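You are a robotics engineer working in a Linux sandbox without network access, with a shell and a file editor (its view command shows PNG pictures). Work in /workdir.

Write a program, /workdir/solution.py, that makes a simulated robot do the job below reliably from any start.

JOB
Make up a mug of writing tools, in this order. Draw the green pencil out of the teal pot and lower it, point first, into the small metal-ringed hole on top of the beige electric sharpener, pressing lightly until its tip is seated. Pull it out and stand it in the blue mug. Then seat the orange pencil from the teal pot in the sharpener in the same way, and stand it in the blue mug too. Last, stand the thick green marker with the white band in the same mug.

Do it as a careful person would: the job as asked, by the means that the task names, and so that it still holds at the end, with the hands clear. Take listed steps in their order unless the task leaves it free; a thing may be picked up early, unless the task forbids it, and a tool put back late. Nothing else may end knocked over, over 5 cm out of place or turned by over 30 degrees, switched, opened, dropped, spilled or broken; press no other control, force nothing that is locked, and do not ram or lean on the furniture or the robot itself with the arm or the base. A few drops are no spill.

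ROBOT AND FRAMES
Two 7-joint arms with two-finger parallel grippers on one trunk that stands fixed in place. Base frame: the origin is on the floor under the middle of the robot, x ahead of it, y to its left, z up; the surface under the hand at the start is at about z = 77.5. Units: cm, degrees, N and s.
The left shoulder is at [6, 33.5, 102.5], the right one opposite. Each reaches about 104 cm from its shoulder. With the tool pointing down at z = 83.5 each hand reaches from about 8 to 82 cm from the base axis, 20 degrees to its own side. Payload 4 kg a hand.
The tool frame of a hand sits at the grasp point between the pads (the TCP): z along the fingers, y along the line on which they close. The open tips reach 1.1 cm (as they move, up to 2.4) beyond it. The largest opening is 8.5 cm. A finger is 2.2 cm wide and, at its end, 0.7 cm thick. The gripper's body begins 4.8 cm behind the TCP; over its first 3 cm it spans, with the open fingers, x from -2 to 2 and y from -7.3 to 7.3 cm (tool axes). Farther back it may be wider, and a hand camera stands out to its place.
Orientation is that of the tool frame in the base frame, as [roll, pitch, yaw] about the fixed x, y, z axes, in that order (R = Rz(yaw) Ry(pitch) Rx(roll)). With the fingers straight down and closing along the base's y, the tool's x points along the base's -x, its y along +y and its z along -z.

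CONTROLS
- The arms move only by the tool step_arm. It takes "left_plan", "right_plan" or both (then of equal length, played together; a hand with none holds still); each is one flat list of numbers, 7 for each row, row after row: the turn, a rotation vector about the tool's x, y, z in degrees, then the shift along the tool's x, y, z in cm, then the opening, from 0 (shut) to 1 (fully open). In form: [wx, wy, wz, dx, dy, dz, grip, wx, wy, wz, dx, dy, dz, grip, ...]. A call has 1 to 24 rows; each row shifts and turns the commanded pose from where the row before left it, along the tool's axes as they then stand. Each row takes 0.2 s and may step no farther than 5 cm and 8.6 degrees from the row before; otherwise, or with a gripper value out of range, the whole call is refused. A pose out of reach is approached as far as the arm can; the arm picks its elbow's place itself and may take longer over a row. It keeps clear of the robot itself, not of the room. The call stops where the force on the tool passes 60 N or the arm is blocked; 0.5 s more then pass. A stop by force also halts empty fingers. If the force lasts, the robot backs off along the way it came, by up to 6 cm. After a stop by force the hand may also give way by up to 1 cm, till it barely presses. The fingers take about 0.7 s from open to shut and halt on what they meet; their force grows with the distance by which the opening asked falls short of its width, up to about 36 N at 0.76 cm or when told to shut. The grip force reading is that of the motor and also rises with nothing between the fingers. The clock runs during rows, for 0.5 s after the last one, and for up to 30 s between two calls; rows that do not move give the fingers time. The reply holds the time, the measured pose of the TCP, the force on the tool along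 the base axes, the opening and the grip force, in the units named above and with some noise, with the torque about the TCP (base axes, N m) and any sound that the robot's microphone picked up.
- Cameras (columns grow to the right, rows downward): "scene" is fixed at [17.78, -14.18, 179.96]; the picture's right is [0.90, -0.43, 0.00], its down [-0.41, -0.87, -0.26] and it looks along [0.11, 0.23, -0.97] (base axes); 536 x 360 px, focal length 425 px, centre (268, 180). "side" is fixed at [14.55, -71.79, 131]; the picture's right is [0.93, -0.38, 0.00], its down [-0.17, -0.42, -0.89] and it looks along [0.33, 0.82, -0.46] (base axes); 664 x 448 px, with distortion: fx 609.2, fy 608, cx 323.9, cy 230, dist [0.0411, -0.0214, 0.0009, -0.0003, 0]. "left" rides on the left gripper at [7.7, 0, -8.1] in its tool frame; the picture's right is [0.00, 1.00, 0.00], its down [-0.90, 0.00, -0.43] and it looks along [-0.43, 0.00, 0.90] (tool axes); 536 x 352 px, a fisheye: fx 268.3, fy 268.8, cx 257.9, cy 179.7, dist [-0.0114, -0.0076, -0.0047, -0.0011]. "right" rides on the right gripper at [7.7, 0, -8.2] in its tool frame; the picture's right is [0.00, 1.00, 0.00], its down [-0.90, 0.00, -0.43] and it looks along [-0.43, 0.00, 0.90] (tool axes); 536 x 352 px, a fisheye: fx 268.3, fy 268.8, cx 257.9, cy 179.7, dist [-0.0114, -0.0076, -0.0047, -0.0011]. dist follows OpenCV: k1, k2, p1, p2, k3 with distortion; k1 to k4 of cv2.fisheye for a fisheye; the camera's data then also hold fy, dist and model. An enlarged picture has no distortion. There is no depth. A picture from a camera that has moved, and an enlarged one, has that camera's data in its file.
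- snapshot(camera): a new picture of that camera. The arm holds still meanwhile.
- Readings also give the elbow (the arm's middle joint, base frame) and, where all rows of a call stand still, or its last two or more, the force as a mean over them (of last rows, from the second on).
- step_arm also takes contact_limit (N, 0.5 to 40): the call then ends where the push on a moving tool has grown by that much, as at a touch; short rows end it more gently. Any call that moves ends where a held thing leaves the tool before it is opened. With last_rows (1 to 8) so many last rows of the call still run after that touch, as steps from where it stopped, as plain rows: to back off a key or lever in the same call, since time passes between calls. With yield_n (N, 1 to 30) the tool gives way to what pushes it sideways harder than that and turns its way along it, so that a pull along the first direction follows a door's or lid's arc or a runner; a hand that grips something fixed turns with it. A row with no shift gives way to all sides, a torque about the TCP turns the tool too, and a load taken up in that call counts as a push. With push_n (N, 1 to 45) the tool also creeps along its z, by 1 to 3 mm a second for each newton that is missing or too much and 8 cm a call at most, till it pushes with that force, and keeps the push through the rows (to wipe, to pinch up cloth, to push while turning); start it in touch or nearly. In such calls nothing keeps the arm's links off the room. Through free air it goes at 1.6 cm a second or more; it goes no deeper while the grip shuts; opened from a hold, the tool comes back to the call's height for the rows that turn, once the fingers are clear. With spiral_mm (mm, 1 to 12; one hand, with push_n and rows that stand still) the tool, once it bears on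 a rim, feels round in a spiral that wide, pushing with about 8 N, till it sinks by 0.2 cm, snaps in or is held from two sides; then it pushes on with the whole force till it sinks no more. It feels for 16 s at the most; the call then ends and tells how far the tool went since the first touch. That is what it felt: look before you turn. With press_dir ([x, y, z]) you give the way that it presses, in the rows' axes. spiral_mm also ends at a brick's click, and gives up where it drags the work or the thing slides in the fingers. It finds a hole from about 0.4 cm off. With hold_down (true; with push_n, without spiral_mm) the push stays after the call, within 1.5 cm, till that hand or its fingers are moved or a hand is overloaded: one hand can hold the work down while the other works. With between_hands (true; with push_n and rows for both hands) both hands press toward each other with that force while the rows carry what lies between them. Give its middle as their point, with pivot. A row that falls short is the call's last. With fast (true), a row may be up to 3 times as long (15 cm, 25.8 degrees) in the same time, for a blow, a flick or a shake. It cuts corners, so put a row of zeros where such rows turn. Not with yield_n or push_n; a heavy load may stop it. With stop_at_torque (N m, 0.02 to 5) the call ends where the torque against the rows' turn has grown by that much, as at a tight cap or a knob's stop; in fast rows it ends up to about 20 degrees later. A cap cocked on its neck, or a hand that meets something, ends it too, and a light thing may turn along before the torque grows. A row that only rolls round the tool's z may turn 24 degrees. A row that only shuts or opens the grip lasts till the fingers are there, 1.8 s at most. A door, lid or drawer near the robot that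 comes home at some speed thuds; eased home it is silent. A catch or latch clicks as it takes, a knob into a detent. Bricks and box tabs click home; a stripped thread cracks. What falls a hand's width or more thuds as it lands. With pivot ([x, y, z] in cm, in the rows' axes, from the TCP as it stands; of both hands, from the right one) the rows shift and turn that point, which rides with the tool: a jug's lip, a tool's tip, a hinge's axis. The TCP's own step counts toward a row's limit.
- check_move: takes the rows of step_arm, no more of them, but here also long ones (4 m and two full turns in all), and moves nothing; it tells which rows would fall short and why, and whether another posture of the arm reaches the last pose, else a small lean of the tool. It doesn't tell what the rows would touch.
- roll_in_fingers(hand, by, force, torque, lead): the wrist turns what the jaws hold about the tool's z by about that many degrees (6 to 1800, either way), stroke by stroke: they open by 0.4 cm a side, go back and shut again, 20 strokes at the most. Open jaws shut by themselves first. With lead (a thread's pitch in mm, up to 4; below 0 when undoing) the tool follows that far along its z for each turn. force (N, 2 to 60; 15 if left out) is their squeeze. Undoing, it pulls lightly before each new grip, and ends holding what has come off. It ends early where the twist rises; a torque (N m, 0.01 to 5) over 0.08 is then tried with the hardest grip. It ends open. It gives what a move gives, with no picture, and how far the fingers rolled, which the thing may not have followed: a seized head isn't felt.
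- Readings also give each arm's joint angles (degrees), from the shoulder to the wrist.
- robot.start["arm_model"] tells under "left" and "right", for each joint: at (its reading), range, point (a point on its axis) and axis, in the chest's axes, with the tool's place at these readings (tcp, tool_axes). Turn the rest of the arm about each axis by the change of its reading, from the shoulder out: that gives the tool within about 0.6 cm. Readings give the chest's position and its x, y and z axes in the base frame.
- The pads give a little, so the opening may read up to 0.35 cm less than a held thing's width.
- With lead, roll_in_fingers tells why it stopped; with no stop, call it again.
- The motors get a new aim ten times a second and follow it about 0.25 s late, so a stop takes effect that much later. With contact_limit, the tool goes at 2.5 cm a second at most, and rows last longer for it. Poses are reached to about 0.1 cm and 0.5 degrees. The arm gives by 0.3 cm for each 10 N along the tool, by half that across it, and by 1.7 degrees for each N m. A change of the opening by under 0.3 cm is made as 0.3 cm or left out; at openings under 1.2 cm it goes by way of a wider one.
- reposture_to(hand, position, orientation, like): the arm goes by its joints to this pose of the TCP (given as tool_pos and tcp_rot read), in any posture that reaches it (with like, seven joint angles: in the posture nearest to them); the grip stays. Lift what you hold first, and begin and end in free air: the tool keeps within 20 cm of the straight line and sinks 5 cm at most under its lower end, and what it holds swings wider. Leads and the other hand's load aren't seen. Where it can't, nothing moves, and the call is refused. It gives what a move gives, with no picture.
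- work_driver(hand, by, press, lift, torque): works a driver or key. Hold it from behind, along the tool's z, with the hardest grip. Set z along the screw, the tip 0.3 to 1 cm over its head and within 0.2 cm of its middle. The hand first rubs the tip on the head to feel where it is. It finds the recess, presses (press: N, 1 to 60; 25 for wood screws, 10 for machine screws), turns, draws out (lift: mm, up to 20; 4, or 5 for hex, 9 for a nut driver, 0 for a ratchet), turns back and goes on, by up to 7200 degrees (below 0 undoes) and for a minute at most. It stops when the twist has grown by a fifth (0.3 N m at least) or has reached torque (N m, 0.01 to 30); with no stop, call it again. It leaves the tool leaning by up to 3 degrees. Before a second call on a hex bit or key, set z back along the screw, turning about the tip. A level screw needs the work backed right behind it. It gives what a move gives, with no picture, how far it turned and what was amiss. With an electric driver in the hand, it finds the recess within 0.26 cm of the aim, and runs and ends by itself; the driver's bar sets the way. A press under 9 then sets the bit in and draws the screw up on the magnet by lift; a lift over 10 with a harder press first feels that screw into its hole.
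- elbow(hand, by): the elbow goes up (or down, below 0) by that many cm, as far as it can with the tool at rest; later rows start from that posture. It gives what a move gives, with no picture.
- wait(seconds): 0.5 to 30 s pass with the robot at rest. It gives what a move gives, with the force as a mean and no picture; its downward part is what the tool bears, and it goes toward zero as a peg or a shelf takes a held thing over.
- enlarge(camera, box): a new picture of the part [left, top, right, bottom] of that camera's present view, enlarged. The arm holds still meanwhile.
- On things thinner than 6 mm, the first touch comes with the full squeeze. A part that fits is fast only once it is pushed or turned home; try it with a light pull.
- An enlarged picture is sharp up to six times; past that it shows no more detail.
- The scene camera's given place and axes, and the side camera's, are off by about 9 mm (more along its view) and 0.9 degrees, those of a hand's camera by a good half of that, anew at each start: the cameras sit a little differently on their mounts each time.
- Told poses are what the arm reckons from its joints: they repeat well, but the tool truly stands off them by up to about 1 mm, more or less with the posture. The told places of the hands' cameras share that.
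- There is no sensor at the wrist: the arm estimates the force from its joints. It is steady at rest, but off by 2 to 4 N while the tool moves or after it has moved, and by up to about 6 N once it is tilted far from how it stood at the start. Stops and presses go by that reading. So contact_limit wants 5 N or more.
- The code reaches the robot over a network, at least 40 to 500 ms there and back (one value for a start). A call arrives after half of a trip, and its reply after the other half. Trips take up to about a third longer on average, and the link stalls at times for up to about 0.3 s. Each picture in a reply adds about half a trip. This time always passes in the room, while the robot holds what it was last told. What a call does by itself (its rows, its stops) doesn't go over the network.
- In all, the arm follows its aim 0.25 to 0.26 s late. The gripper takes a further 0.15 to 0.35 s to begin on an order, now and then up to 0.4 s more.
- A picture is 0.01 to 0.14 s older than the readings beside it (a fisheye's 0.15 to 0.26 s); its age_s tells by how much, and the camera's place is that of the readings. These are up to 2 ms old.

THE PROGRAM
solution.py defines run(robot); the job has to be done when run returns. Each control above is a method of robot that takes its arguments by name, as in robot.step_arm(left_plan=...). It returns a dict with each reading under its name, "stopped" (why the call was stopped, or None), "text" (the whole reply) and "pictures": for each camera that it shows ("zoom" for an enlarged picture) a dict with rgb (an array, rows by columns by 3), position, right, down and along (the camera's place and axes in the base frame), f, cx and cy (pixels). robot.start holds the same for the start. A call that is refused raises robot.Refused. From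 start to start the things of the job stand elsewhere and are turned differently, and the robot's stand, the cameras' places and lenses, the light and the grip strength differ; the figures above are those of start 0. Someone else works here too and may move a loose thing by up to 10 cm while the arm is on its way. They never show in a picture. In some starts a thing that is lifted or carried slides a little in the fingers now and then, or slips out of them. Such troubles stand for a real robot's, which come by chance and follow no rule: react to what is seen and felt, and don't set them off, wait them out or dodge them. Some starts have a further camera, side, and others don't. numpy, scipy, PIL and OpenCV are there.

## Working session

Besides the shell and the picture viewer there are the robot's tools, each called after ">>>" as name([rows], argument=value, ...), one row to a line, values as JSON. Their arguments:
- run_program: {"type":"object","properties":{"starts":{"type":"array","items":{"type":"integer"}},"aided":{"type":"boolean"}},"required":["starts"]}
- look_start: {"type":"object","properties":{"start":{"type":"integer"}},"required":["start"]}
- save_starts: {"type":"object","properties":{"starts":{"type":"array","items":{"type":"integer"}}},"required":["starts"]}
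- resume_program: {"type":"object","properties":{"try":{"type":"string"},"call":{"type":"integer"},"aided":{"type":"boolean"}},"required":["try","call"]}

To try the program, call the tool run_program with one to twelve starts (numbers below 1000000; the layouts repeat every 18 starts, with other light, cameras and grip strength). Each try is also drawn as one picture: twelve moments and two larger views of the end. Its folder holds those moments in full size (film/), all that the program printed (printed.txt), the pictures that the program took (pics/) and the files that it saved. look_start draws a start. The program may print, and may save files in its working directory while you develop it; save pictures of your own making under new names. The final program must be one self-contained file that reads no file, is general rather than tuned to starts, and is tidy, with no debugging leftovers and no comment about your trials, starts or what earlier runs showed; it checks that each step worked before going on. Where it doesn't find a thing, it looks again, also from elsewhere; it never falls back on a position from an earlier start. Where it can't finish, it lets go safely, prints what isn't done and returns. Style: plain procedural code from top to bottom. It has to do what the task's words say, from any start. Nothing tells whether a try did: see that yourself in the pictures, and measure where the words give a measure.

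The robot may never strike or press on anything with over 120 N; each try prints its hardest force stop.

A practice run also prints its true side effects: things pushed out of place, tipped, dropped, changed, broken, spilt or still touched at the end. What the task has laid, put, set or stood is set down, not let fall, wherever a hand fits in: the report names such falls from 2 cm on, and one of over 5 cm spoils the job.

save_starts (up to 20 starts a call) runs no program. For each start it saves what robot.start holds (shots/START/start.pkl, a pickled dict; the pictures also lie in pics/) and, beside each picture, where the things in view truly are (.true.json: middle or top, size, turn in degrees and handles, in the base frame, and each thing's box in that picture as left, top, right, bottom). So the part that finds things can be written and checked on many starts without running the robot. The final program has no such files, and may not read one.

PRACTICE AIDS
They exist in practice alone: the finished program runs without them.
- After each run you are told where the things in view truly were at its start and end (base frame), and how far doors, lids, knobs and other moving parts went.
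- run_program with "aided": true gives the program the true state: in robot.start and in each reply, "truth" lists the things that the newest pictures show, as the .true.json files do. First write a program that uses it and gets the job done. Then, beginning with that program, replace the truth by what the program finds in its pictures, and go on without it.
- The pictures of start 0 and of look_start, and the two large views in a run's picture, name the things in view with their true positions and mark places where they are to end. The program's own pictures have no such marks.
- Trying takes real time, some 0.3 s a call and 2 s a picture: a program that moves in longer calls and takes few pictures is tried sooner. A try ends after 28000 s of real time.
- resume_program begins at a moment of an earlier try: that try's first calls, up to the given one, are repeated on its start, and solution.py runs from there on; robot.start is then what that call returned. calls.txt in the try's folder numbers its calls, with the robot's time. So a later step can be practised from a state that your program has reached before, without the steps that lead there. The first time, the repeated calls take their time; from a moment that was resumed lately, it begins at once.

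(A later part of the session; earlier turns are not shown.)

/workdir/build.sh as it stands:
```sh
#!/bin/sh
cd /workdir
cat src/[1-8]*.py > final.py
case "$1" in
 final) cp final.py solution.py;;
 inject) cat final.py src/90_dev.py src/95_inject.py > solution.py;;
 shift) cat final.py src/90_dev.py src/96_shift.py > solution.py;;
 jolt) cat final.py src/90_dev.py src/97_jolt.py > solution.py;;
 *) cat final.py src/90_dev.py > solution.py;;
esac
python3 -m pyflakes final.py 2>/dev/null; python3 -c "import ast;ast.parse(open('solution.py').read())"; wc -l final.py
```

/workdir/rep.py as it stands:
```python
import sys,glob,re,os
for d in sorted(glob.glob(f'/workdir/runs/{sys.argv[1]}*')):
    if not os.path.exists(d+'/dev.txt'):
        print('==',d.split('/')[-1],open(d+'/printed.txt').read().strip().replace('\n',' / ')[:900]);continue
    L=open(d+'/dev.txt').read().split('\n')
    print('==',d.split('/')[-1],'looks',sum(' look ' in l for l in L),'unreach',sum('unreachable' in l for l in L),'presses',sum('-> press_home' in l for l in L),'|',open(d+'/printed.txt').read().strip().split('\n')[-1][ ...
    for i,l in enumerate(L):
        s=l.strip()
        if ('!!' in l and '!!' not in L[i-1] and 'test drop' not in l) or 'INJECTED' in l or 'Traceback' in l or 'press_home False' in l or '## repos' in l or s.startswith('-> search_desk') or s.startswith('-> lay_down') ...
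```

>>> run_program(starts=[42018,42022,42025,42043])

```text
start 42018: the program ran to its end; ended at 977 s after 714 calls; force stops 0; side effects: pencil was dropped, not set down; pencil was dropped, not set down; picture: runs/030_start42018/film.png
truly, at the start (base frame, cm): pencil middle [38.7, -7.0, 86.7], turned -36.0 degrees; pencil sharpener hole top [70.0, -3.0, 82.5], turned -90.0 degrees; mug blue top [37.2, 38.5, 78.2], turned -37.0 degrees; pencil middle [38.7, -3.0, 86.7], turned 36.0 degrees; marker middle [34.0, -15.5, 78.2], turned 180.0 degrees; pencil middle [35.0, -8.2, 86.7], turned -108.0 degrees; time card middle [50.5, -22.5, 77.5], turned -87.0 degrees; gift certificate middle [50.5, -8.0, 77.5], turned -92.0 degrees; pencil middle [35.0, -1.8, 86.7], turned 108.0 degrees; pencil middle [32.6, -5.0, 86.7], turned 180.0 degrees; teal pencil pot middle [36.0, -5.0, 82.5], turned 180.0 degrees; pencil sharpener middle [70.0, -3.0, 82.5], turned -90.0 degrees; time stamp clock middle [75.5, -19.0, 85.5], turned -90.0 degrees; adding machine clear key middle [63.4, -37.4, 80.2], slid to -0.0 (shut 0.0, open 0.3); store receipt middle [50.5, 20.5, 77.5], turned -88.0 degrees; adding machine one key middle [66.4, -37.4, 80.9], slid to -0.0 (shut 0.0, open 0.3)
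truly, at the end (base frame, cm): pencil middle [39.7, 40.5, 86.9], turned -72.0 degrees; pencil sharpener hole top [70.0, -3.0, 82.5], turned -90.0 degrees; mug blue top [37.2, 38.5, 78.2], turned -37.0 degrees; pencil middle [35.0, 40.6, 86.9], turned -48.0 degrees; marker middle [36.3, 36.4, 84.7], turned 114.0 degrees; pencil middle [46.8, -43.0, 77.8], turned 2.0 degrees; pencil middle [50.2, -43.0, 77.8], turned 178.0 degrees; pen middle [53.2, -43.0, 77.9], turned 0.0 degrees; parcel middle [32.0, -58.0, 81.0], turned -95.0 degrees; out tray middle [34.0, 74.0, 79.0], turned 0.0 degrees; thick envelope middle [53.0, 69.0, 77.8], turned -94.0 degrees; adding machine zero key middle [63.4, -40.5, 80.2], slid to -0.0 (shut 0.0, open 0.3); adding machine clear key middle [63.4, -37.4, 80.2], slid to -0.0 (shut 0.0, open 0.3); adding machine three key middle [66.4, -43.6, 80.9], slid to -0.0 (shut 0.0, open 0.3); adding machine total key middle [66.4, -46.7, 80.9], slid to -0.0 (shut 0.0, open 0.3); adding machine two key middle [66.4, -40.5, 80.9], slid to -0.0 (shut 0.0, open 0.3)
truly, parts that move: adding machine clear key slides from 0 (shut) to 3 (open) mm: -0 at the start, -0 to -0 on the way, -0 at the end; adding machine one key slides from 0 (shut) to 3 (open) mm: -0 at the start, -0 to -0 on the way, -0 at the end; adding machine four key slides from 0 (shut) to 3 (open) mm: -0 at the start, -0 to -0 on the way, -0 at the end; adding machine zero key slides from 0 (shut) to 3 (open) mm: -0 at the start, -0 to -0 on the way, -0 at the end; seal embosser lever turns from 0 (shut) to 11 (open) degrees: -0 at the start, -0 to -0 on the way, -0 at the end; adding machine seven key slides from 0 (shut) to 3 (open) mm: -0 at the start, -0 to -0 on the way, -0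 at the end; hole punch lever turns from 0 (shut) to 11 (open) degrees: -0 at the start, -0 to -0 on the way, -0 at the end; stapler lever turns from 0 (shut) to 11 (open) degrees: -0 at the start, -0 to -0 on the way, -0 at the end
green pencil: test drop
green pencil: stopped in row 4 (right hand): the held thing left the tool; the commanded pose is now the measured one
orange pencil: test drop
orange pencil: the right hand cannot reach
Both pencils were seated in the sharpener, and all three things stand in the mug.

start 42022: the program ran to its end; ended at 430 s after 347 calls; force stops 0; side effects: none; picture: runs/030_start42022/film.png
truly, at the start (base frame, cm): pencil middle [38.7, -7.0, 86.7], turned -36.0 degrees; pencil sharpener hole top [70.0, -3.0, 82.5], turned -90.0 degrees; mug blue top [31.8, 38.8, 78.2], turned 54.0 degrees; pencil middle [38.7, -3.0, 86.7], turned 36.0 degrees; marker middle [34.0, -15.5, 78.2], turned 180.0 degrees; pencil middle [35.0, -8.2, 86.7], turned -108.0 degrees; pencil middle [32.6, -5.0, 86.7], turned 180.0 degrees; pencil middle [35.0, -1.8, 86.7], turned 108.0 degrees; teal pencil pot middle [36.0, -5.0, 82.5], turned 180.0 degrees; store receipt middle [50.5, 20.5, 77.5], turned -88.0 degrees; time card middle [50.5, -22.5, 77.5], turned -87.0 degrees; gift certificate middle [50.5, -8.0, 77.5], turned -92.0 degrees; mug middle [32.9, 40.2, 82.2], turned 54.0 degrees; expense card middle [50.5, 35.0, 77.5], turned -93.0 degrees; index card middle [50.5, 6.5, 77.5], turned -90.0 degrees; hole punch lever middle [68.4, 27.0, 83.3], turned to -0.0 degrees (shut 0.0, open 11.0)
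truly, at the end (base frame, cm): pencil middle [28.6, 38.6, 86.9], turned 33.0 degrees; pencil sharpener hole top [70.0, -3.0, 82.5], turned -90.0 degrees; mug blue top [31.8, 38.8, 78.2], turned 54.0 degrees; pencil middle [31.2, 35.7, 86.9], turned 54.0 degrees; marker middle [33.8, 38.2, 84.6], turned 66.0 degrees; pencil middle [46.8, -43.0, 77.8], turned 2.0 degrees; pencil middle [50.2, -43.0, 77.8], turned 178.0 degrees; pen middle [53.2, -43.0, 77.9], turned 0.0 degrees; out tray middle [34.0, 74.0, 79.0], turned 0.0 degrees; parcel middle [32.0, -58.0, 81.0], turned -95.0 degrees; thick envelope middle [53.0, 69.0, 77.8], turned -94.0 degrees; adding machine zero key middle [63.4, -40.5, 80.2], slid to -0.0 (shut 0.0, open 0.3); adding machine clear key middle [63.4, -37.4, 80.2], slid to -0.0 (shut 0.0, open 0.3); adding machine three key middle [66.4, -43.6, 80.9], slid to -0.0 (shut 0.0, open 0.3); adding machine total key middle [66.4, -46.7, 80.9], slid to -0.0 (shut 0.0, open 0.3); adding machine two key middle [66.4, -40.5, 80.9], slid to -0.0 (shut 0.0, open 0.3)
truly, parts that move: hole punch lever turns from 0 (shut) to 11 (open) degrees: -0 at the start, -0 to -0 on the way, -0 at the end; adding machine clear key slides from 0 (shut) to 3 (open) mm: -0 at the start, -0 to -0 on the way, -0 at the end; seal embosser lever turns from 0 (shut) to 11 (open) degrees: -0 at the start, -0 to -0 on the way, -0 at the end; adding machine four key slides from 0 (shut) to 3 (open) mm: -0 at the start, -0 to -0 on the way, -0 at the end; adding machine one key slides from 0 (shut) to 3 (open) mm: -0 at the start, -0 to -0 on the way, -0 at the end; adding machine seven key slides from 0 (shut) to 3 (open) mm: -0 at the start, -0 to -0 on the way, -0 at the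 end; stapler lever turns from 0 (shut) to 11 (open) degrees: -0 at the start, -0 to -0 on the way, -0 at the end; adding machine zero key slides from 0 (shut) to 3 (open) mm: -0 at the start, -0 to -0 on the way, -0 at the end
Both pencils were seated in the sharpener, and all three things stand in the mug.

start 42025: the program ran to its end; ended at 769 s after 586 calls; force stops 0; side effects: pencil was dropped, not set down; pencil was dropped, not set down; picture: runs/030_start42025/film.png
truly, at the start (base frame, cm): pencil middle [38.7, -2.0, 86.7], turned -36.0 degrees; mug blue top [33.3, 42.7, 78.2], turned -93.0 degrees; pencil middle [38.7, 2.0, 86.7], turned 36.0 degrees; marker middle [34.0, -10.5, 78.2], turned 180.0 degrees; pencil middle [35.0, -3.2, 86.7], turned -108.0 degrees; pencil middle [35.0, 3.2, 86.7], turned 108.0 degrees; pencil middle [32.6, 0.0, 86.7], turned 180.0 degrees; store receipt middle [50.5, 25.5, 77.5], turned -88.0 degrees; teal pencil pot middle [36.0, 0.0, 82.5], turned 180.0 degrees; index card middle [50.5, 11.5, 77.5], turned -90.0 degrees; gift certificate middle [50.5, -3.0, 77.5], turned -92.0 degrees; mug middle [33.2, 40.9, 82.2], turned -93.0 degrees; time card middle [50.5, -17.5, 77.5], turned -87.0 degrees; expense card middle [50.5, 40.0, 77.5], turned -93.0 degrees; seal embosser lever middle [69.1, 17.0, 83.8], turned to -0.0 degrees (shut 0.0, open 11.0); hole punch lever middle [68.4, 32.0, 83.3], turned to -0.0 degrees (shut 0.0, open 11.0)
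truly, at the end (base frame, cm): pencil middle [30.5, 44.0, 86.9], turned -150.0 degrees; mug blue top [33.3, 42.7, 78.2], turned -93.0 degrees; pencil middle [34.9, 45.4, 86.9], turned -56.0 degrees; marker middle [33.0, 40.4, 84.7], turned 89.0 degrees; parcel middle [32.0, -53.0, 81.0], turned -95.0 degrees; pencil middle [46.8, -38.0, 77.8], turned 2.0 degrees; pencil middle [50.2, -38.0, 77.8], turned 178.0 degrees; pen middle [53.2, -38.0, 77.9], turned 0.0 degrees; thick envelope middle [53.0, 74.0, 77.8], turned -94.0 degrees; out tray middle [34.0, 79.0, 79.0], turned 0.0 degrees; adding machine total key middle [66.4, -41.7, 80.9], slid to -0.0 (shut 0.0, open 0.3); adding machine zero key middle [63.4, -35.5, 80.2], slid to -0.0 (shut 0.0, open 0.3); adding machine three key middle [66.4, -38.6, 80.9], slid to -0.0 (shut 0.0, open 0.3); fuel receipt middle [51.0, 54.0, 77.5], turned -86.0 degrees; adding machine two key middle [66.4, -35.5, 80.9], slid to -0.0 (shut 0.0, open 0.3); adding machine clear key middle [63.4, -32.4, 80.2], slid to -0.0 (shut 0.0, open 0.3)
truly, parts that move: seal embosser lever turns from 0 (shut) to 11 (open) degrees: -0 at the start, -0 to -0 on the way, -0 at the end; hole punch lever turns from 0 (shut) to 11 (open) degrees: -0 at the start, -0 to -0 on the way, -0 at the end; adding machine clear key slides from 0 (shut) to 3 (open) mm: -0 at the start, -0 to -0 on the way, -0 at the end; adding machine one key slides from 0 (shut) to 3 (open) mm: -0 at the start, -0 to -0 on the way, -0 at the end; adding machine four key slides from 0 (shut) to 3 (open) mm: -0 at the start, -0 to -0 on the way, -0 at the end; adding machine seven key slides from 0 (shut) to 3 (open) mm: -0 at the start, -0 to -0 on the way, -0 at the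 end; adding machine five key slides from 0 (shut) to 3 (open) mm: -0 at the start, -0 to -0 on the way, -0 at the end; adding machine two key slides from 0 (shut) to 3 (open) mm: -0 at the start, -0 to -0 on the way, -0 at the end
green pencil: test drop
orange pencil: test drop
Both pencils were seated in the sharpener, and all three things stand in the mug.

start 42043: the program ran to its end; ended at 594 s after 463 calls; force stops 0; side effects: none; picture: runs/030_start42043/film.png
truly, at the start (base frame, cm): pencil middle [38.7, -2.0, 86.7], turned -36.0 degrees; pencil sharpener hole top [70.0, 2.0, 82.5], turned -90.0 degrees; pencil middle [38.7, 2.0, 86.7], turned 36.0 degrees; marker middle [34.0, -10.5, 78.2], turned 180.0 degrees; time card middle [50.5, -17.5, 77.5], turned -87.0 degrees; pencil middle [35.0, -3.2, 86.7], turned -108.0 degrees; adding machine clear key middle [63.4, -32.4, 80.2], slid to -0.0 (shut 0.0, open 0.3); adding machine one key middle [66.4, -32.4, 80.9], slid to -0.0 (shut 0.0, open 0.3); pencil middle [35.0, 3.2, 86.7], turned 108.0 degrees; gift certificate middle [50.5, -3.0, 77.5], turned -92.0 degrees; adding machine zero key middle [63.4, -35.5, 80.2], slid to -0.0 (shut 0.0, open 0.3); pencil middle [32.6, 0.0, 86.7], turned 180.0 degrees; adding machine four key middle [69.4, -32.4, 81.6], slid to -0.0 (shut 0.0, open 0.3); pencil middle [50.2, -38.0, 77.8], turned 178.0 degrees; pen middle [53.2, -38.0, 77.9], turned 0.0 degrees; adding machine two key middle [66.4, -35.5, 80.9], slid to -0.0 (shut 0.0, open 0.3)
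truly, at the end (base frame, cm): pencil middle [30.3, 43.6, 86.9], turned 15.0 degrees; pencil sharpener hole top [70.0, 2.0, 82.5], turned -90.0 degrees; pencil middle [35.0, 45.3, 86.9], turned -57.0 degrees; marker middle [34.1, 40.6, 84.7], turned 64.0 degrees; parcel middle [32.0, -53.0, 81.0], turned -95.0 degrees; pencil middle [46.8, -38.0, 77.8], turned 2.0 degrees; pencil middle [50.2, -38.0, 77.8], turned 178.0 degrees; pen middle [53.2, -38.0, 77.9], turned 0.0 degrees; thick envelope middle [53.0, 74.0, 77.8], turned -94.0 degrees; adding machine total key middle [66.4, -41.7, 80.9], slid to -0.0 (shut 0.0, open 0.3); out tray middle [34.0, 79.0, 79.0], turned 0.0 degrees; adding machine zero key middle [63.4, -35.5, 80.2], slid to -0.0 (shut 0.0, open 0.3); adding machine three key middle [66.4, -38.6, 80.9], slid to -0.0 (shut 0.0, open 0.3); fuel receipt middle [51.0, 54.0, 77.5], turned -86.0 degrees; adding machine two key middle [66.4, -35.5, 80.9], slid to -0.0 (shut 0.0, open 0.3); adding machine clear key middle [63.4, -32.4, 80.2], slid to -0.0 (shut 0.0, open 0.3)
truly, parts that move: adding machine clear key slides from 0 (shut) to 3 (open) mm: -0 at the start, -0 to -0 on the way, -0 at the end; adding machine one key slides from 0 (shut) to 3 (open) mm: -0 at the start, -0 to -0 on the way, -0 at the end; adding machine zero key slides from 0 (shut) to 3 (open) mm: -0 at the start, -0 to -0 on the way, -0 at the end; adding machine four key slides from 0 (shut) to 3 (open) mm: -0 at the start, -0 to -0 on the way, -0 at the end; adding machine two key slides from 0 (shut) to 3 (open) mm: -0 at the start, -0 to -0 on the way, -0 at the end; adding machine five key slides from 0 (shut) to 3 (open) mm: -0 at the start, -0 to -0 on the way, -0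 at the end; seal embosser lever turns from 0 (shut) to 11 (open) degrees: -0 at the start, -0 to -0 on the way, -0 at the end; adding machine seven key slides from 0 (shut) to 3 (open) mm: -0 at the start, -0 to -0 on the way, -0 at the end
orange pencil: test drop
Both pencils were seated in the sharpener, and all three things stand in the mug.
```

```bash
cd /workdir && python3 rep.py 030
```

```text
== 030_start42018 looks 134 unreach 8 presses 2 | Both pencils were seated in the sharpener, and all three things stand 
   145 INJECTED DROP green pencil [ 41.31  30.5  112.96]
   194 -> search_desk [[35.93 33.29 77.57] [-0.96  0.27  0.01]]
   197 fetch green pencil [[35.93 33.29 77.57] [-0.96  0.27  0.01]]
   218 -> take_lying False
   225 -> lay_down [44.99 10.79 78.03]
   248 -> search_desk [[51.83  5.49 77.84] [-0.77  0.64 -0.  ]]
   268 -> take_lying True
   271 !! stand_in Setback('stopped in row 4 (right hand): the held thing left the tool; the commanded pose is now the measured one')
   323 -> search_desk [[50.94  6.33 77.72] [-0.78  0.62 -0.  ]]
   343 -> take_lying True
   458 INJECTED DROP orange pencil [ 42.16  24.87 112.95]
   509 -> search_desk [[39.11 26.92 77.68] [-0.83  0.56  0.  ]]
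   515 !! take_lying Setback('the right hand cannot reach')
   563 -> search_desk [[39.1  26.91 77.71] [-0.83  0.56  0.  ]]
   566 fetch orange pencil [[39.1  26.91 77.71] [-0.83  0.56  0.  ]]
   587 -> take_lying False
   597 -> lay_down [45.04 10.7  77.97]
   620 -> search_desk [[52.14  4.82 77.81] [-0.77  0.64 -0.  ]]
   640 -> take_lying True
   699 -> search_desk [[34.04 -8.6  78.25] [-0. -1.  0.]]
   719 -> take_lying True
== 030_start42022 looks 69 unreach 1 presses 2 | Both pencils were seated in the sharpener, and all three things stand 
   327 -> search_desk [[34.01 -8.83 78.25] [-0. -1.  0.]]
   347 -> take_lying True
== 030_start42025 looks 109 unreach 12 presses 2 | Both pencils were seated in the sharpener, and all three things stand 
   139 INJECTED DROP green pencil [ 41.24  26.17 112.94]
   192 -> search_desk [[35.96 28.58 77.98] [-0.95  0.32  0.01]]
   195 fetch green pencil [[35.96 28.58 77.98] [-0.95  0.32  0.01]]
   216 -> take_lying False
   228 -> lay_down [45.   15.84 77.95]
   252 -> search_desk [[53.62 13.26 78.45] [-0.97  0.26 -0.02]]
   272 -> take_lying True
   391 INJECTED DROP orange pencil [ 45.35  25.64 113.12]
   443 -> search_desk [[41.53 27.09 78.2 ] [-1. -0. -0.]]
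   465 -> take_lying False
   471 -> lay_down [44.99 15.76 77.97]
   493 -> search_desk [[53.38 13.3  78.73] [-0.96  0.28 -0.06]]
   513 -> take_lying True
   571 -> search_desk [[34.01 -3.65 78.25] [-0. -1.  0.]]
   590 -> take_lying True
== 030_start42043 looks 89 unreach 4 presses 2 | Both pencils were seated in the sharpener, and all three things stand 
   258 INJECTED DROP orange pencil [ 45.41  25.79 113.2 ]
   308 -> search_desk [[42.14 27.65 77.77] [-0.98  0.22 -0.  ]]
   311 fetch orange pencil [[42.14 27.65 77.77] [-0.98  0.22 -0.  ]]
   332 -> take_lying False
   340 -> lay_down [44.96  7.94 78.01]
   364 -> search_desk [[52.12  2.14 77.92] [-0.77  0.64 -0.  ]]
   384 -> take_lying True
   442 -> search_desk [[34.3  -3.58 78.25] [-0. -1.  0.]]
   461 -> take_lying True
```

```bash
cd /workdir && sed -n '137,141p;208,236p;262,276p' runs/030_start42025/dev.txt | cut -c1-200; echo ...; grep -n -A24 "^ *stand_in" runs/030_start42025/dev.txt | sed -n '26,52p' | cut -c1-190; echo; sed -n '256,260p' runs/030_start42043/dev.txt | cut -c1-200; grep -n "heard" runs/030_*/dev.txt | cut -c1-220
```

```text
     unreachable right [ 28.47  43.39 102.18]
     mv r 2 [ 36.79  29.78 113.01] az77 t31 [  70   34   22   53  -25   67 -140] w 0.0 t 149.3 
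     INJECTED DROP green pencil [ 41.24  26.17 112.94]
     !! stand_in Setback('test drop')
   locate green pencil [pot mug] [38.6  29.24 98.48]
       mv l 11 [33.73 30.04 81.19] az162 t25 [  9  36  -1 114   5  55   4] w 3.31 t 249.3 
       mv l 15 [33.79 30.   80.06] az162 t25 [  9  38  -1 114   5  53   4] w 3.31 t 252.4 stopped in row 13 (left hand): the force on the tool changed by as much as was asked; the commanded pose now l
       mv l 1 [33.78 29.99 80.19] az162 t25 [  9  38  -1 114   5  53   4] w 3.31 t 253.2 
       close_on green pencil [[35.79 29.26 77.88] [-0.95  0.31  0.  ]]
         mv l 2 [33.78 29.98 80.19] az162 t25 [  9  38  -1 114   5  53   4] w 0.82 t 254.7 
         look 38 left
         -> seen_aside [0.44 view [[34.22 30.25 77.88] [21.01 34.59 77.88]]]
       mv l 3 [33.74 29.99 81.74] az162 t25 [  9  36  -1 113   5  56   4] w 0.82 t 257.1 
     -> take_lying False
     lay_down
       unreachable left [47.82 -6.24 80.24]
       unreachable left [47.82 -6.24 80.24]
       unreachable left [50.11  3.51 80.24]
       unreachable left [50.11  3.51 80.24]
       unreachable left [50.11 -4.49 80.24]
       unreachable left [50.11 -4.49 80.24]
       mv l 18 [51.46 14.08 84.13] az164 t25 [20 55 -2 63 -1 87 -6] w 0.82 t 261.9 
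       mv l 13 [51.44 14.09 80.25] az164 t25 [20 58 -2 64  0 83 -6] w 0.82 t 265.1 
       mv l 2 [51.43 14.06 80.25] az165 t25 [20 58 -2 64 -1 83 -6] w 2.38 t 266.5 
       mv l 4 [51.39 14.12 84.35] az165 t25 [20 55 -2 63 -1 87 -7] w 2.38 t 267.9 
     -> lay_down [45.   15.84 77.95]
     mv l 26 [ 42.21  66.04 118.18] az-85 t0 [-52  28 -20  46  10 107 167] w 2.38 t 275.1 
     mv l 2 [ 42.18  66.04 118.19] az-85 t0 [-52  28 -20  46  10 107 167] w 8.5 t 277.1 
   -> fetch [45.   15.84 77.95]
   locate green pencil [] [45.   15.84 77.95]
     search_desk green pencil [45.   15.84 77.95]
       ## elbow [   0   14   26   66   -7  101 -106] [45.11, -45.05, 118.13] t 277.9 None
       mv r 18 [ 45.43   6.23 110.48] az-88 t0 [  46   36    3   45   -2   99 -132] w 8.5 t 282.2 
       look 39 right
       -> find_lying [[45.31 15.72 77.88] [-0.97  0.26  0.  ]]
     -> look_again [[53.81 13.44 77.88] [-0.97  0.26  0.  ]]
     mv r 10 [41.81 16.59 81.01] az-16 t45 [  88   59   25   79   33   50 -113] w 3.35 t 334.3 
     mv r 15 [41.71 16.65 79.94] az-15 t45 [  88   60   25   79   32   49 -113] w 3.35 t 337.6 stopped in row 14 (right hand): the force on the tool changed by as much as was asked; the commanded pose
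     mv r 1 [41.72 16.65 80.03] az-15 t45 [  88   60   25   79   32   49 -113] w 3.35 t 338.4 
     close_on green pencil [[53.81 13.44 77.88] [-0.97  0.26  0.  ]]
       mv r 2 [41.73 16.66 80.03] az-15 t45 [  88   60   25   79   32   49 -113] w 0.82 t 339.9 
       look 46 right
       -> seen_aside [0.10 view [[52.27 13.86 77.88] [41.84 16.65 77.88]]]
     mv r 3 [41.72 16.66 81.56] az-15 t45 [  88   58   25   79   32   50 -112] w 0.82 t 342.3 
   -> take_lying True
   stand_in mug
     mv r 18 [ 35.33  35.21 111.18] az113 t38 [  54   49   -2   31  -31   80 -113] w 0.82 t 346.9 
     look 47 right
     -> seen_aside [0.05 view [[ 35.87  36.35 100.14] [ 35.09  36.69 105.37]]]
...
--
273:   stand_in mug
274-     mv r 18 [ 35.33  35.21 111.18] az113 t38 [  54   49   -2   31  -31   80 -113] w 0.82 t 346.9 
275-     look 47 right
276-     -> seen_aside [0.05 view [[ 35.87  36.35 100.14] [ 35.09  36.69 105.37]]]
277-     -> grip_is_unchanged True
278-     mv r 9 [ 31.23  42.17 102.18] az113 t38 [  60   56   -2   34  -30   68 -113] w 0.82 t 353.4 
279-     look 48 right
280-     -> find_cup [[33.32 42.76 87.  ] 0.97]
281-     -> cup_shift [-0.02  0.12  0.  ]
282-     mv r 1 [ 31.28  42.32 102.09] az114 t38 [  60   57   -1   32  -30   70 -114] w 0.82 t 355.4 
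283-     mv r 21 [31.39 42.34 91.75] az114 t38 [  59   60   -4   45  -32   56 -105] w 0.82 t 360.2 
284-     mv r 7 [31.24 42.36 90.87] az113 t38 [  59   60   -4   46  -33   54 -104] w 0.82 t 362.2 
285-     look 49 right
286-     -> find_cup [[33.3  42.95 87.  ] 0.67]
287-     -> cup_shift [-0.02  0.19  0.  ]
288-     mv r 2 [31.22 42.33 90.65] az113 t38 [  59   60   -4   47  -33   54 -104] w 2.38 t 364.8 
289-     mv r 10 [ 31.02  41.02 100.08] az113 t37 [  59   54   -2   41  -30   64 -110] w 2.38 t 367.3 
290-   locate green pencil [mug] [33.3  42.95 87.  ]
291-     inspect mug 0
292-       mv r 7 [ 32.6   33.17 104.51] az85 t22 [  71   43   15   47  -20   71 -152] w 2.38 t 369.4 
293-       mv r 2 [ 32.49  33.18 104.53] az85 t22 [  71   43   15   47  -20   70 -152] w 8.5 t 371.2 
294-       look 50 right
295-       -> find_cup [[33.34 42.67 87.  ] 0.92]
296-       mv r 3 [ 36.19  33.18 104.24] az106 t24 [  60   51    7   33  -24   81 -129] w 8.5 t 373.7 
297-       look 51 right
--

     ## elbow [  26   44   17   52  -38   67 -123] [69.96, 1.94, 103.87] t 272.3 None
     mv r 2 [ 41.12  29.66 112.98] az89 t35 [  56   37   10   49  -30   68 -128] w 0.0 t 279.5 
     INJECTED DROP orange pencil [ 45.41  25.79 113.2 ]
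     !! stand_in Setback('test drop')
   locate orange pencil [pot mug] [42.25 30.63 98.2 ]
```

```bash
cd /workdir && printf 'def run(robot):\n    robot.wait(seconds=1.0)\n' > solution.py; awk '$2>146 && $2<156' runs/030_start42025/calls.txt; awk '$2>264 && $2<269' runs/030_start42025/calls.txt;  awk '$2>362 && $2<370' runs/030_start42025/calls.txt
```

```text
127 147.7 s step_arm
128 149.3 s step_arm
129 151.9 s wait
130 152.0 s check_move
131 155.4 s step_arm
214 265.1 s step_arm
215 266.5 s step_arm
216 267.9 s step_arm
217 268.0 s check_move
272 362.2 s step_arm
273 363.2 s wait
274 363.3 s enlarge
275 364.8 s step_arm
276 367.3 s step_arm
277 367.4 s check_move
278 369.4 s step_arm
```

>>> resume_program(try="030_start42025", call=129)

```text
start 42025: the program ran to its end; ended at 154 s after 1 calls; force stops 0; side effects: none; picture: runs/031_start42025/film.png
truly, at the start (base frame, cm): pencil middle [38.7, -2.0, 86.7], turned -36.0 degrees; mug blue top [33.3, 42.7, 78.2], turned -93.0 degrees; pencil middle [38.7, 2.0, 86.7], turned 36.0 degrees; marker middle [34.0, -10.5, 78.2], turned 180.0 degrees; pencil middle [35.0, -3.2, 86.7], turned -108.0 degrees; pencil middle [35.0, 3.2, 86.7], turned 108.0 degrees; pencil middle [32.6, 0.0, 86.7], turned 180.0 degrees; store receipt middle [50.5, 25.5, 77.5], turned -88.0 degrees; teal pencil pot middle [36.0, 0.0, 82.5], turned 180.0 degrees; index card middle [50.5, 11.5, 77.5], turned -90.0 degrees; gift certificate middle [50.5, -3.0, 77.5], turned -92.0 degrees; mug middle [33.2, 40.9, 82.2], turned -93.0 degrees; time card middle [50.5, -17.5, 77.5], turned -87.0 degrees; expense card middle [50.5, 40.0, 77.5], turned -93.0 degrees; seal embosser lever middle [69.1, 17.0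, 83.8], turned to -0.0 degrees (shut 0.0, open 11.0); hole punch lever middle [68.4, 32.0, 83.3], turned to -0.0 degrees (shut 0.0, open 11.0)
truly, at the end (base frame, cm): pencil middle [27.6, 31.5, 77.8], turned -109.0 degrees; mug blue top [33.3, 42.7, 78.2], turned -93.0 degrees; pencil middle [38.8, 1.9, 86.7], turned 35.0 degrees; marker middle [34.0, -10.5, 78.2], turned 180.0 degrees; mug middle [33.2, 40.9, 82.2], turned -93.0 degrees; pencil middle [35.1, 3.2, 86.7], turned 107.0 degrees; store receipt middle [50.5, 25.5, 77.5], turned -88.0 degrees; expense card middle [50.5, 40.0, 77.5], turned -93.0 degrees; pencil middle [32.7, 0.0, 86.7], turned 179.0 degrees; pencil middle [35.0, -3.2, 86.7], turned -108.0 degrees; index card middle [50.5, 11.5, 77.5], turned -90.0 degrees; thick envelope middle [53.0, 74.0, 77.8], turned -94.0 degrees; out tray middle [34.0, 79.0, 79.0], turned 0.0 degrees; hole punch lever middle [68.4, 32.0, 83.3], turned to -0.0 degrees (shut 0.0, open 11.0); teal pencil pot middle [36.0, 0.0, 82.5], turned 179.0 degrees; fuel receipt middle [51.0, 54.0, 77.5], turned -86.0 degrees
truly, parts that move: seal embosser lever turns from 0 (shut) to 11 (open) degrees: -0 at the start, -0 to -0 on the way, -0 at the end; hole punch lever turns from 0 (shut) to 11 (open) degrees: -0 at the start, -0 to -0 on the way, -0 at the end; adding machine clear key slides from 0 (shut) to 3 (open) mm: -0 at the start, -0 to -0 on the way, -0 at the end; adding machine one key slides from 0 (shut) to 3 (open) mm: -0 at the start, -0 to -0 on the way, -0 at the end; adding machine four key slides from 0 (shut) to 3 (open) mm: -0 at the start, -0 to -0 on the way, -0 at the end; adding machine seven key slides from 0 (shut) to 3 (open) mm: -0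 at the start, -0 to -0 on the way, -0 at the end; adding machine five key slides from 0 (shut) to 3 (open) mm: -0 at the start, -0 to -0 on the way, -0 at the end; adding machine two key slides from 0 (shut) to 3 (open) mm: -0 at the start, -0 to -0 on the way, -0 at the end
```

>>> resume_program(try="030_start42025", call=216)

```text
start 42025: the program ran to its end; ended at 269 s after 1 calls; force stops 0; side effects: none; picture: runs/032_start42025/film.png
truly, at the start (base frame, cm): pencil middle [38.7, -2.0, 86.7], turned -36.0 degrees; mug blue top [33.3, 42.7, 78.2], turned -93.0 degrees; pencil middle [38.7, 2.0, 86.7], turned 36.0 degrees; marker middle [34.0, -10.5, 78.2], turned 180.0 degrees; pencil middle [35.0, -3.2, 86.7], turned -108.0 degrees; pencil middle [35.0, 3.2, 86.7], turned 108.0 degrees; pencil middle [32.6, 0.0, 86.7], turned 180.0 degrees; store receipt middle [50.5, 25.5, 77.5], turned -88.0 degrees; teal pencil pot middle [36.0, 0.0, 82.5], turned 180.0 degrees; index card middle [50.5, 11.5, 77.5], turned -90.0 degrees; gift certificate middle [50.5, -3.0, 77.5], turned -92.0 degrees; mug middle [33.2, 40.9, 82.2], turned -93.0 degrees; time card middle [50.5, -17.5, 77.5], turned -87.0 degrees; expense card middle [50.5, 40.0, 77.5], turned -93.0 degrees; seal embosser lever middle [69.1, 17.0, 83.8], turned to -0.0 degrees (shut 0.0, open 11.0); hole punch lever middle [68.4, 32.0, 83.3], turned to -0.0 degrees (shut 0.0, open 11.0)
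truly, at the end (base frame, cm): pencil middle [45.3, 15.7, 77.9], turned -104.0 degrees; pencil sharpener hole top [70.0, 2.0, 82.5], turned -90.0 degrees; mug blue top [33.3, 42.7, 78.2], turned -93.0 degrees; pencil middle [38.8, 1.9, 86.7], turned 35.0 degrees; marker middle [34.0, -10.5, 78.2], turned 180.0 degrees; index card middle [50.5, 11.5, 77.5], turned -90.0 degrees; store receipt middle [50.5, 25.5, 77.5], turned -88.0 degrees; seal embosser lever middle [69.1, 17.0, 83.8], turned to -0.0 degrees (shut 0.0, open 11.0); gift certificate middle [50.5, -3.0, 77.5], turned -92.0 degrees; pencil middle [35.1, 3.2, 86.7], turned 107.0 degrees; seal embosser middle [68.3, 17.0, 82.5], turned -90.0 degrees; teal pencil pot middle [36.0, 0.0, 82.5], turned 179.0 degrees; pencil sharpener middle [70.0, 2.0, 82.5], turned -90.0 degrees; pencil middle [32.7, 0.0, 86.7], turned 179.0 degrees; pencil middle [35.0, -3.2, 86.7], turned -108.0 degrees; hole punch lever middle [68.4, 32.0, 83.3], turned to -0.0 degrees (shut 0.0, open 11.0)
truly, parts that move: seal embosser lever turns from 0 (shut) to 11 (open) degrees: -0 at the start, -0 to -0 on the way, -0 at the end; hole punch lever turns from 0 (shut) to 11 (open) degrees: -0 at the start, -0 to -0 on the way, -0 at the end; adding machine clear key slides from 0 (shut) to 3 (open) mm: -0 at the start, -0 to -0 on the way, -0 at the end; adding machine total key slides from 0 (shut) to 3 (open) mm: -0 at the start, -0 to -0 on the way, -0 at the end; adding machine zero key slides from 0 (shut) to 3 (open) mm: -0 at the start, -0 to -0 on the way, -0 at the end; adding machine three key slides from 0 (shut) to 3 (open) mm: -0 at the start, -0 to -0 on the way, -0 at the end; adding machine two key slides from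 0 (shut) to 3 (open) mm: -0 at the start, -0 to -0 on the way, -0 at the end; stapler lever turns from 0 (shut) to 11 (open) degrees: -0 at the start, -0 to -0 on the way, -0 at the end
```

>>> resume_program(try="030_start42025", call=276)

```text
start 42025: the program ran to its end; ended at 369 s after 1 calls; force stops 0; side effects: none; picture: runs/033_start42025/film.png
truly, at the start (base frame, cm): pencil middle [38.7, -2.0, 86.7], turned -36.0 degrees; mug blue top [33.3, 42.7, 78.2], turned -93.0 degrees; pencil middle [38.7, 2.0, 86.7], turned 36.0 degrees; marker middle [34.0, -10.5, 78.2], turned 180.0 degrees; pencil middle [35.0, -3.2, 86.7], turned -108.0 degrees; pencil middle [35.0, 3.2, 86.7], turned 108.0 degrees; pencil middle [32.6, 0.0, 86.7], turned 180.0 degrees; store receipt middle [50.5, 25.5, 77.5], turned -88.0 degrees; teal pencil pot middle [36.0, 0.0, 82.5], turned 180.0 degrees; index card middle [50.5, 11.5, 77.5], turned -90.0 degrees; gift certificate middle [50.5, -3.0, 77.5], turned -92.0 degrees; mug middle [33.2, 40.9, 82.2], turned -93.0 degrees; time card middle [50.5, -17.5, 77.5], turned -87.0 degrees; expense card middle [50.5, 40.0, 77.5], turned -93.0 degrees; seal embosser lever middle [69.1, 17.0, 83.8], turned to -0.0 degrees (shut 0.0, open 11.0); hole punch lever middle [68.4, 32.0, 83.3], turned to -0.0 degrees (shut 0.0, open 11.0)
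truly, at the end (base frame, cm): pencil middle [30.5, 44.0, 86.9], turned -150.0 degrees; mug blue top [33.3, 42.7, 78.2], turned -93.0 degrees; pencil middle [38.8, 1.9, 86.7], turned 35.0 degrees; marker middle [34.0, -10.5, 78.2], turned 180.0 degrees; mug middle [33.2, 40.9, 82.2], turned -93.0 degrees; expense card middle [50.5, 40.0, 77.5], turned -93.0 degrees; fuel receipt middle [51.0, 54.0, 77.5], turned -86.0 degrees; store receipt middle [50.5, 25.5, 77.5], turned -88.0 degrees; pencil middle [35.1, 3.2, 86.7], turned 107.0 degrees; hole punch lever middle [68.4, 32.0, 83.3], turned to -0.0 degrees (shut 0.0, open 11.0); index card middle [50.5, 11.5, 77.5], turned -90.0 degrees; thick envelope middle [53.0, 74.0, 77.8], turned -94.0 degrees; out tray middle [34.0, 79.0, 79.0], turned 0.0 degrees; stapler lever middle [69.7, 48.0, 82.8], turned to -0.0 degrees (shut 0.0, open 11.0); pencil middle [32.7, 0.0, 86.7], turned 179.0 degrees
truly, parts that move: seal embosser lever turns from 0 (shut) to 11 (open) degrees: -0 at the start, -0 to -0 on the way, -0 at the end; hole punch lever turns from 0 (shut) to 11 (open) degrees: -0 at the start, -0 to -0 on the way, -0 at the end; adding machine total key slides from 0 (shut) to 3 (open) mm: -0 at the start, -0 to -0 on the way, -0 at the end; adding machine zero key slides from 0 (shut) to 3 (open) mm: -0 at the start, -0 to -0 on the way, -0 at the end; adding machine three key slides from 0 (shut) to 3 (open) mm: -0 at the start, -0 to -0 on the way, -0 at the end; adding machine two key slides from 0 (shut) to 3 (open) mm: -0 at the start, -0 to -0 on the way, -0 at the end; adding machine clear key slides from 0 (shut) to 3 (open) mm: -0 at the start, -0 to -0 on the way, -0 at the end; stapler lever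 turns from 0 (shut) to 11 (open) degrees: -0 at the start, -0 to -0 on the way, -0 at the end
```

```bash
cd /workdir && ./build.sh inject && cat >> solution.py <<'E'
class _Stop(BaseException): pass
_follow3 = follow
def follow(hand, path, **k):
    r = _follow3(hand, path, **k)
    if r == "test drop": raise _Stop()
    return r
_run3 = run
def run(robot):
    try: _run3(robot)
    except _Stop: print("ended right after the forced drop")
E
```

```text
1420 final.py
```

>>> run_program(starts=[42025])

```text
start 42025: the program ran to its end; ended at 153 s after 124 calls; force stops 0; side effects: none; picture: runs/034_start42025/film.png
truly, at the start (base frame, cm): pencil middle [38.7, -2.0, 86.7], turned -36.0 degrees; mug blue top [33.3, 42.7, 78.2], turned -93.0 degrees; pencil middle [38.7, 2.0, 86.7], turned 36.0 degrees; marker middle [34.0, -10.5, 78.2], turned 180.0 degrees; pencil middle [35.0, -3.2, 86.7], turned -108.0 degrees; pencil middle [35.0, 3.2, 86.7], turned 108.0 degrees; pencil middle [32.6, 0.0, 86.7], turned 180.0 degrees; store receipt middle [50.5, 25.5, 77.5], turned -88.0 degrees; teal pencil pot middle [36.0, 0.0, 82.5], turned 180.0 degrees; index card middle [50.5, 11.5, 77.5], turned -90.0 degrees; gift certificate middle [50.5, -3.0, 77.5], turned -92.0 degrees; mug middle [33.2, 40.9, 82.2], turned -93.0 degrees; time card middle [50.5, -17.5, 77.5], turned -87.0 degrees; expense card middle [50.5, 40.0, 77.5], turned -93.0 degrees; seal embosser lever middle [69.1, 17.0, 83.8], turned to -0.0 degrees (shut 0.0, open 11.0); hole punch lever middle [68.4, 32.0, 83.3], turned to -0.0 degrees (shut 0.0, open 11.0)
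truly, at the end (base frame, cm): pencil middle [26.9, 31.1, 77.8], turned 73.0 degrees; mug blue top [33.3, 42.7, 78.2], turned -93.0 degrees; pencil middle [38.7, 2.0, 86.7], turned 36.0 degrees; marker middle [34.0, -10.5, 78.2], turned 180.0 degrees; mug middle [33.2, 40.9, 82.2], turned -93.0 degrees; pencil middle [35.0, 3.2, 86.7], turned 108.0 degrees; store receipt middle [50.5, 25.5, 77.5], turned -88.0 degrees; expense card middle [50.5, 40.0, 77.5], turned -93.0 degrees; pencil middle [32.6, 0.0, 86.7], turned 180.0 degrees; pencil middle [35.0, -3.2, 86.7], turned -108.0 degrees; index card middle [50.5, 11.5, 77.5], turned -90.0 degrees; thick envelope middle [53.0, 74.0, 77.8], turned -94.0 degrees; out tray middle [34.0, 79.0, 79.0], turned 0.0 degrees; teal pencil pot middle [36.0, 0.0, 82.5], turned 180.0 degrees; hole punch lever middle [68.4, 32.0, 83.3], turned to -0.0 degrees (shut 0.0, open 11.0); fuel receipt middle [51.0, 54.0, 77.5], turned -86.0 degrees
truly, parts that move: seal embosser lever turns from 0 (shut) to 11 (open) degrees: -0 at the start, -0 to -0 on the way, -0 at the end; hole punch lever turns from 0 (shut) to 11 (open) degrees: -0 at the start, -0 to -0 on the way, -0 at the end; adding machine clear key slides from 0 (shut) to 3 (open) mm: -0 at the start, -0 to -0 on the way, -0 at the end; adding machine one key slides from 0 (shut) to 3 (open) mm: -0 at the start, -0 to -0 on the way, -0 at the end; adding machine four key slides from 0 (shut) to 3 (open) mm: -0 at the start, -0 to -0 on the way, -0 at the end; adding machine seven key slides from 0 (shut) to 3 (open) mm: -0 at the start, -0 to -0 on the way, -0 at the end; adding machine five key slides from 0 (shut) to 3 (open) mm: -0 at the start, -0 to -0 on the way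, -0 at the end; adding machine two key slides from 0 (shut) to 3 (open) mm: -0 at the start, -0 to -0 on the way, -0 at the end
ended right after the forced drop
```

```bash
cd /workdir && printf 'def run(robot):\n    robot.wait(seconds=1.0)\n' > solution.py; tail -2 runs/030_start42025/calls.txt; sed -n '389,392p;444,472p' runs/030_start42025/dev.txt | grep -v "look \|seen_aside\|lying_grips" | cut -c1-150; grep -n -A17 "^ *stand_in" runs/030_start42025/dev.txt | grep "mv r" | sed -n '10,40p' | cut -c1-150
```

```text
585 768.5 s step_arm
586 769.4 s step_arm
     ## elbow [  31   44   29   53  -47   69 -119] [69.8, 1.82, 103.91] t 464.1 None
     mv r 2 [ 41.25  29.59 113.17] az88 t36 [  62   37   23   50  -40   69 -124] w 0.0 t 469.7 
     INJECTED DROP orange pencil [ 45.35  25.64 113.12]
     !! stand_in Setback('test drop')
   -> locate [None [[41.53 27.09 78.2 ] [-1. -0. -0.]]]
   take_lying orange pencil [[41.53 27.09 78.2 ] [-1. -0. -0.]]
     mv r 2 [ 42.68  17.57 104.96] az137 t15 [ 50  47  12  37 -24  98 -88] w 3.35 t 537.9 
     unreachable right [29.13 27.05 81.59]
     unreachable right [29.13 27.05 81.59]
     mv r 7 [ 27.49  27.07 103.94] az-45 t1 [ 73  52  10  26  -8 102 -68] w 3.35 t 540.2 
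     mv r 18 [27.16 27.09 85.95] az27 t0 [ 74  54   9  56  -8  71 -66] w 3.35 t 548.0 
     look_again orange pencil [[41.53 27.09 78.2 ] [-1. -0. -0.]]
       -> find_lying [[32.53 27.27 77.88] [-1.  0.  0.]]
     -> look_again [[41.33 27.27 77.88] [-1.  0.  0.]]
     mv r 10 [27.14 27.31 81.01] az135 t0 [ 75  57  10  58  -9  65 -65] w 3.35 t 552.0 
     mv r 15 [27.16 27.3  79.8 ] az90 t0 [ 75  58  10  59  -9  64 -65] w 3.35 t 555.7 stopped in row 15 (right hand): the force on the tool changed by
     mv r 1 [27.16 27.27 79.91] az90 t0 [ 75  58  10  59  -9  64 -65] w 3.35 t 556.5 
     close_on orange pencil [[41.33 27.27 77.88] [-1.  0.  0.]]
       mv r 2 [27.16 27.27 79.92] az117 t0 [ 75  58  10  59 -10  64 -65] w 0.82 t 558.1 
     mv r 3 [27.14 27.33 81.5 ] az90 t0 [ 75  57  10  58  -9  66 -65] w 0.82 t 560.5 
   -> take_lying False
   lay_down
     mv r 16 [39.81 17.23 83.98] az-168 t0 [ 61  51  11  66 -10  64 -64] w 0.82 t 564.3 
     mv r 14 [39.81 17.16 80.02] az-139 t0 [ 61  54  11  68 -10  59 -64] w 0.82 t 567.7 
     mv r 2 [39.8  17.15 80.01] az-139 t0 [ 61  54  11  68 -10  59 -64] w 2.38 t 569.1 
     mv r 4 [39.8  17.31 84.06] az-139 t0 [ 61  51  11  66 -10  64 -65] w 2.38 t 570.5 
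   -> lay_down [44.99 15.76 77.97]
   locate orange pencil [] [44.99 15.76 77.97]
288-     mv r 2 [31.22 42.33 90.65] az113 t38 [  59   60   -4   47  -33   54 -104] w 2.38 t 364.8 
289-     mv r 10 [ 31.02  41.02 100.08] az113 t37 [  59   54   -2   41  -30   64 -110] w 2.38 t 367.3 
390-     mv r 2 [ 41.25  29.59 113.17] az88 t36 [  62   37   23   50  -40   69 -124] w 0.0 t 469.7 
395-       mv r 14 [ 31.7   -9.   105.16] az64 t22 [  71   -9   32  117   -6   51 -152] w 0.0 t 475.7 
396-       mv r 2 [ 31.77  -8.94 105.11] az63 t22 [  71   -9   32  117   -6   51 -152] w 8.46 t 477.5 
400-       mv r 6 [ 38.35  -7.68 106.27] az106 t14 [ 60  13  41  93 -23  77 -87] w 8.46 t 481.6 
404-       mv r 6 [ 44.64  -5.11 105.  ] az150 t22 [ 41  34  31  67 -31 100 -43] w 8.46 t 485.5 
515-     mv r 20 [ 35.8   35.35 111.08] az100 t38 [  58   42    5   44  -32   68 -138] w 0.82 t 641.8 
519-     mv r 9 [ 35.3   43.33 102.  ] az100 t38 [  62   56    6   34  -32   63 -141] w 0.82 t 648.4 
523-     mv r 1 [ 35.31  43.6  102.09] az100 t37 [  62   57    6   31  -32   65 -142] w 0.82 t 650.4 
524-     mv r 21 [35.19 43.7  91.8 ] az100 t37 [  62   59    3   45  -34   50 -134] w 0.82 t 655.1 
525-     mv r 8 [35.32 43.61 90.78] az100 t37 [  62   60    3   46  -34   49 -132] w 0.82 t 657.4 
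529-     mv r 2 [35.3  43.62 90.81] az100 t37 [  62   60    3   46  -34   49 -133] w 2.38 t 660.3 
530-     mv r 10 [ 36.24  42.71 100.1 ] az100 t38 [  61   56    5   38  -32   60 -139] w 2.38 t 662.9 
592-     mv r 28 [ 33.99  38.21 110.4 ] az115 t52 [  50   47   -6   46  -45   65 -100] w 1.6 t 725.1 
596-     mv r 6 [ 33.97  38.   101.45] az115 t52 [ 48  50 -10  58 -48  55 -88] w 1.6 t 730.4 
600-     mv r 1 [ 33.87  38.13 101.55] az115 t52 [ 48  50  -9  57 -48  55 -88] w 1.6 t 732.4 
601-     mv r 21 [33.95 38.19 91.12] az115 t52 [ 46  57 -13  64 -52  46 -77] w 1.6 t 737.2 
602-     mv r 7 [33.87 38.12 90.19] az115 t52 [ 46  58 -14  64 -52  45 -75] w 1.6 t 739.2 
606-     mv r 2 [33.88 38.12 90.24] az115 t52 [ 46  58 -14  64 -52  45 -75] w 3.08 t 741.7 
607-     mv r 10 [34.78 34.83 98.91] az115 t52 [ 44  49 -12  66 -50  52 -81] w 3.08 t 744.3 
```

>>> resume_program(try="030_start42025", call=586)

```text
start 42025: the program ran to its end; ended at 771 s after 1 calls; force stops 0; side effects: pencil was dropped, not set down; pencil was dropped, not set down; picture: runs/035_start42025/film.png
truly, at the start (base frame, cm): pencil middle [38.7, -2.0, 86.7], turned -36.0 degrees; mug blue top [33.3, 42.7, 78.2], turned -93.0 degrees; pencil middle [38.7, 2.0, 86.7], turned 36.0 degrees; marker middle [34.0, -10.5, 78.2], turned 180.0 degrees; pencil middle [35.0, -3.2, 86.7], turned -108.0 degrees; pencil middle [35.0, 3.2, 86.7], turned 108.0 degrees; pencil middle [32.6, 0.0, 86.7], turned 180.0 degrees; store receipt middle [50.5, 25.5, 77.5], turned -88.0 degrees; teal pencil pot middle [36.0, 0.0, 82.5], turned 180.0 degrees; index card middle [50.5, 11.5, 77.5], turned -90.0 degrees; gift certificate middle [50.5, -3.0, 77.5], turned -92.0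 degrees; mug middle [33.2, 40.9, 82.2], turned -93.0 degrees; time card middle [50.5, -17.5, 77.5], turned -87.0 degrees; expense card middle [50.5, 40.0, 77.5], turned -93.0 degrees; seal embosser lever middle [69.1, 17.0, 83.8], turned to -0.0 degrees (shut 0.0, open 11.0); hole punch lever middle [68.4, 32.0, 83.3], turned to -0.0 degrees (shut 0.0, open 11.0)
truly, at the end (base frame, cm): pencil middle [30.5, 44.0, 86.9], turned -150.0 degrees; mug blue top [33.3, 42.7, 78.2], turned -93.0 degrees; pencil middle [34.9, 45.4, 86.9], turned -56.0 degrees; marker middle [33.0, 40.4, 84.7], turned 89.0 degrees; parcel middle [32.0, -53.0, 81.0], turned -95.0 degrees; pencil middle [46.8, -38.0, 77.8], turned 2.0 degrees; pencil middle [50.2, -38.0, 77.8], turned 178.0 degrees; pen middle [53.2, -38.0, 77.9], turned 0.0 degrees; thick envelope middle [53.0, 74.0, 77.8], turned -94.0 degrees; out tray middle [34.0, 79.0, 79.0], turned 0.0 degrees; adding machine total key middle [66.4, -41.7, 80.9], slid to -0.0 (shut 0.0, open 0.3); adding machine zero key middle [63.4, -35.5, 80.2], slid to -0.0 (shut 0.0, open 0.3); adding machine three key middle [66.4, -38.6, 80.9], slid to -0.0 (shut 0.0, open 0.3); fuel receipt middle [51.0, 54.0, 77.5], turned -86.0 degrees; adding machine two key middle [66.4, -35.5, 80.9], slid to -0.0 (shut 0.0, open 0.3); adding machine clear key middle [63.4, -32.4, 80.2], slid to -0.0 (shut 0.0, open 0.3)
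truly, parts that move: seal embosser lever turns from 0 (shut) to 11 (open) degrees: -0 at the start, -0 to -0 on the way, -0 at the end; hole punch lever turns from 0 (shut) to 11 (open) degrees: -0 at the start, -0 to -0 on the way, -0 at the end; stapler lever turns from 0 (shut) to 11 (open) degrees: -0 at the start, -0 to -0 on the way, -0 at the end; adding machine clear key slides from 0 (shut) to 3 (open) mm: -0 at the start, -0 to -0 on the way, -0 at the end; adding machine zero key slides from 0 (shut) to 3 (open) mm: -0 at the start, -0 to -0 on the way, -0 at the end; adding machine two key slides from 0 (shut) to 3 (open) mm: -0 at the start, -0 to -0 on the way, -0 at the end; adding machine three key slides from 0 (shut) to 3 (open) mm: -0 at the start, -0 to -0 on the way, -0 at the end; adding machine one key slides from 0 (shut) to 3 (open) mm: -0 at the start, -0 to -0 on the way, -0 at the end
```

```bash
cd /workdir && awk '$2>466 && $2<476' runs/030_start42025/calls.txt
```

```text
358 468.1 s step_arm
359 469.7 s step_arm
360 472.3 s wait
361 472.4 s check_move
362 475.7 s step_arm
```

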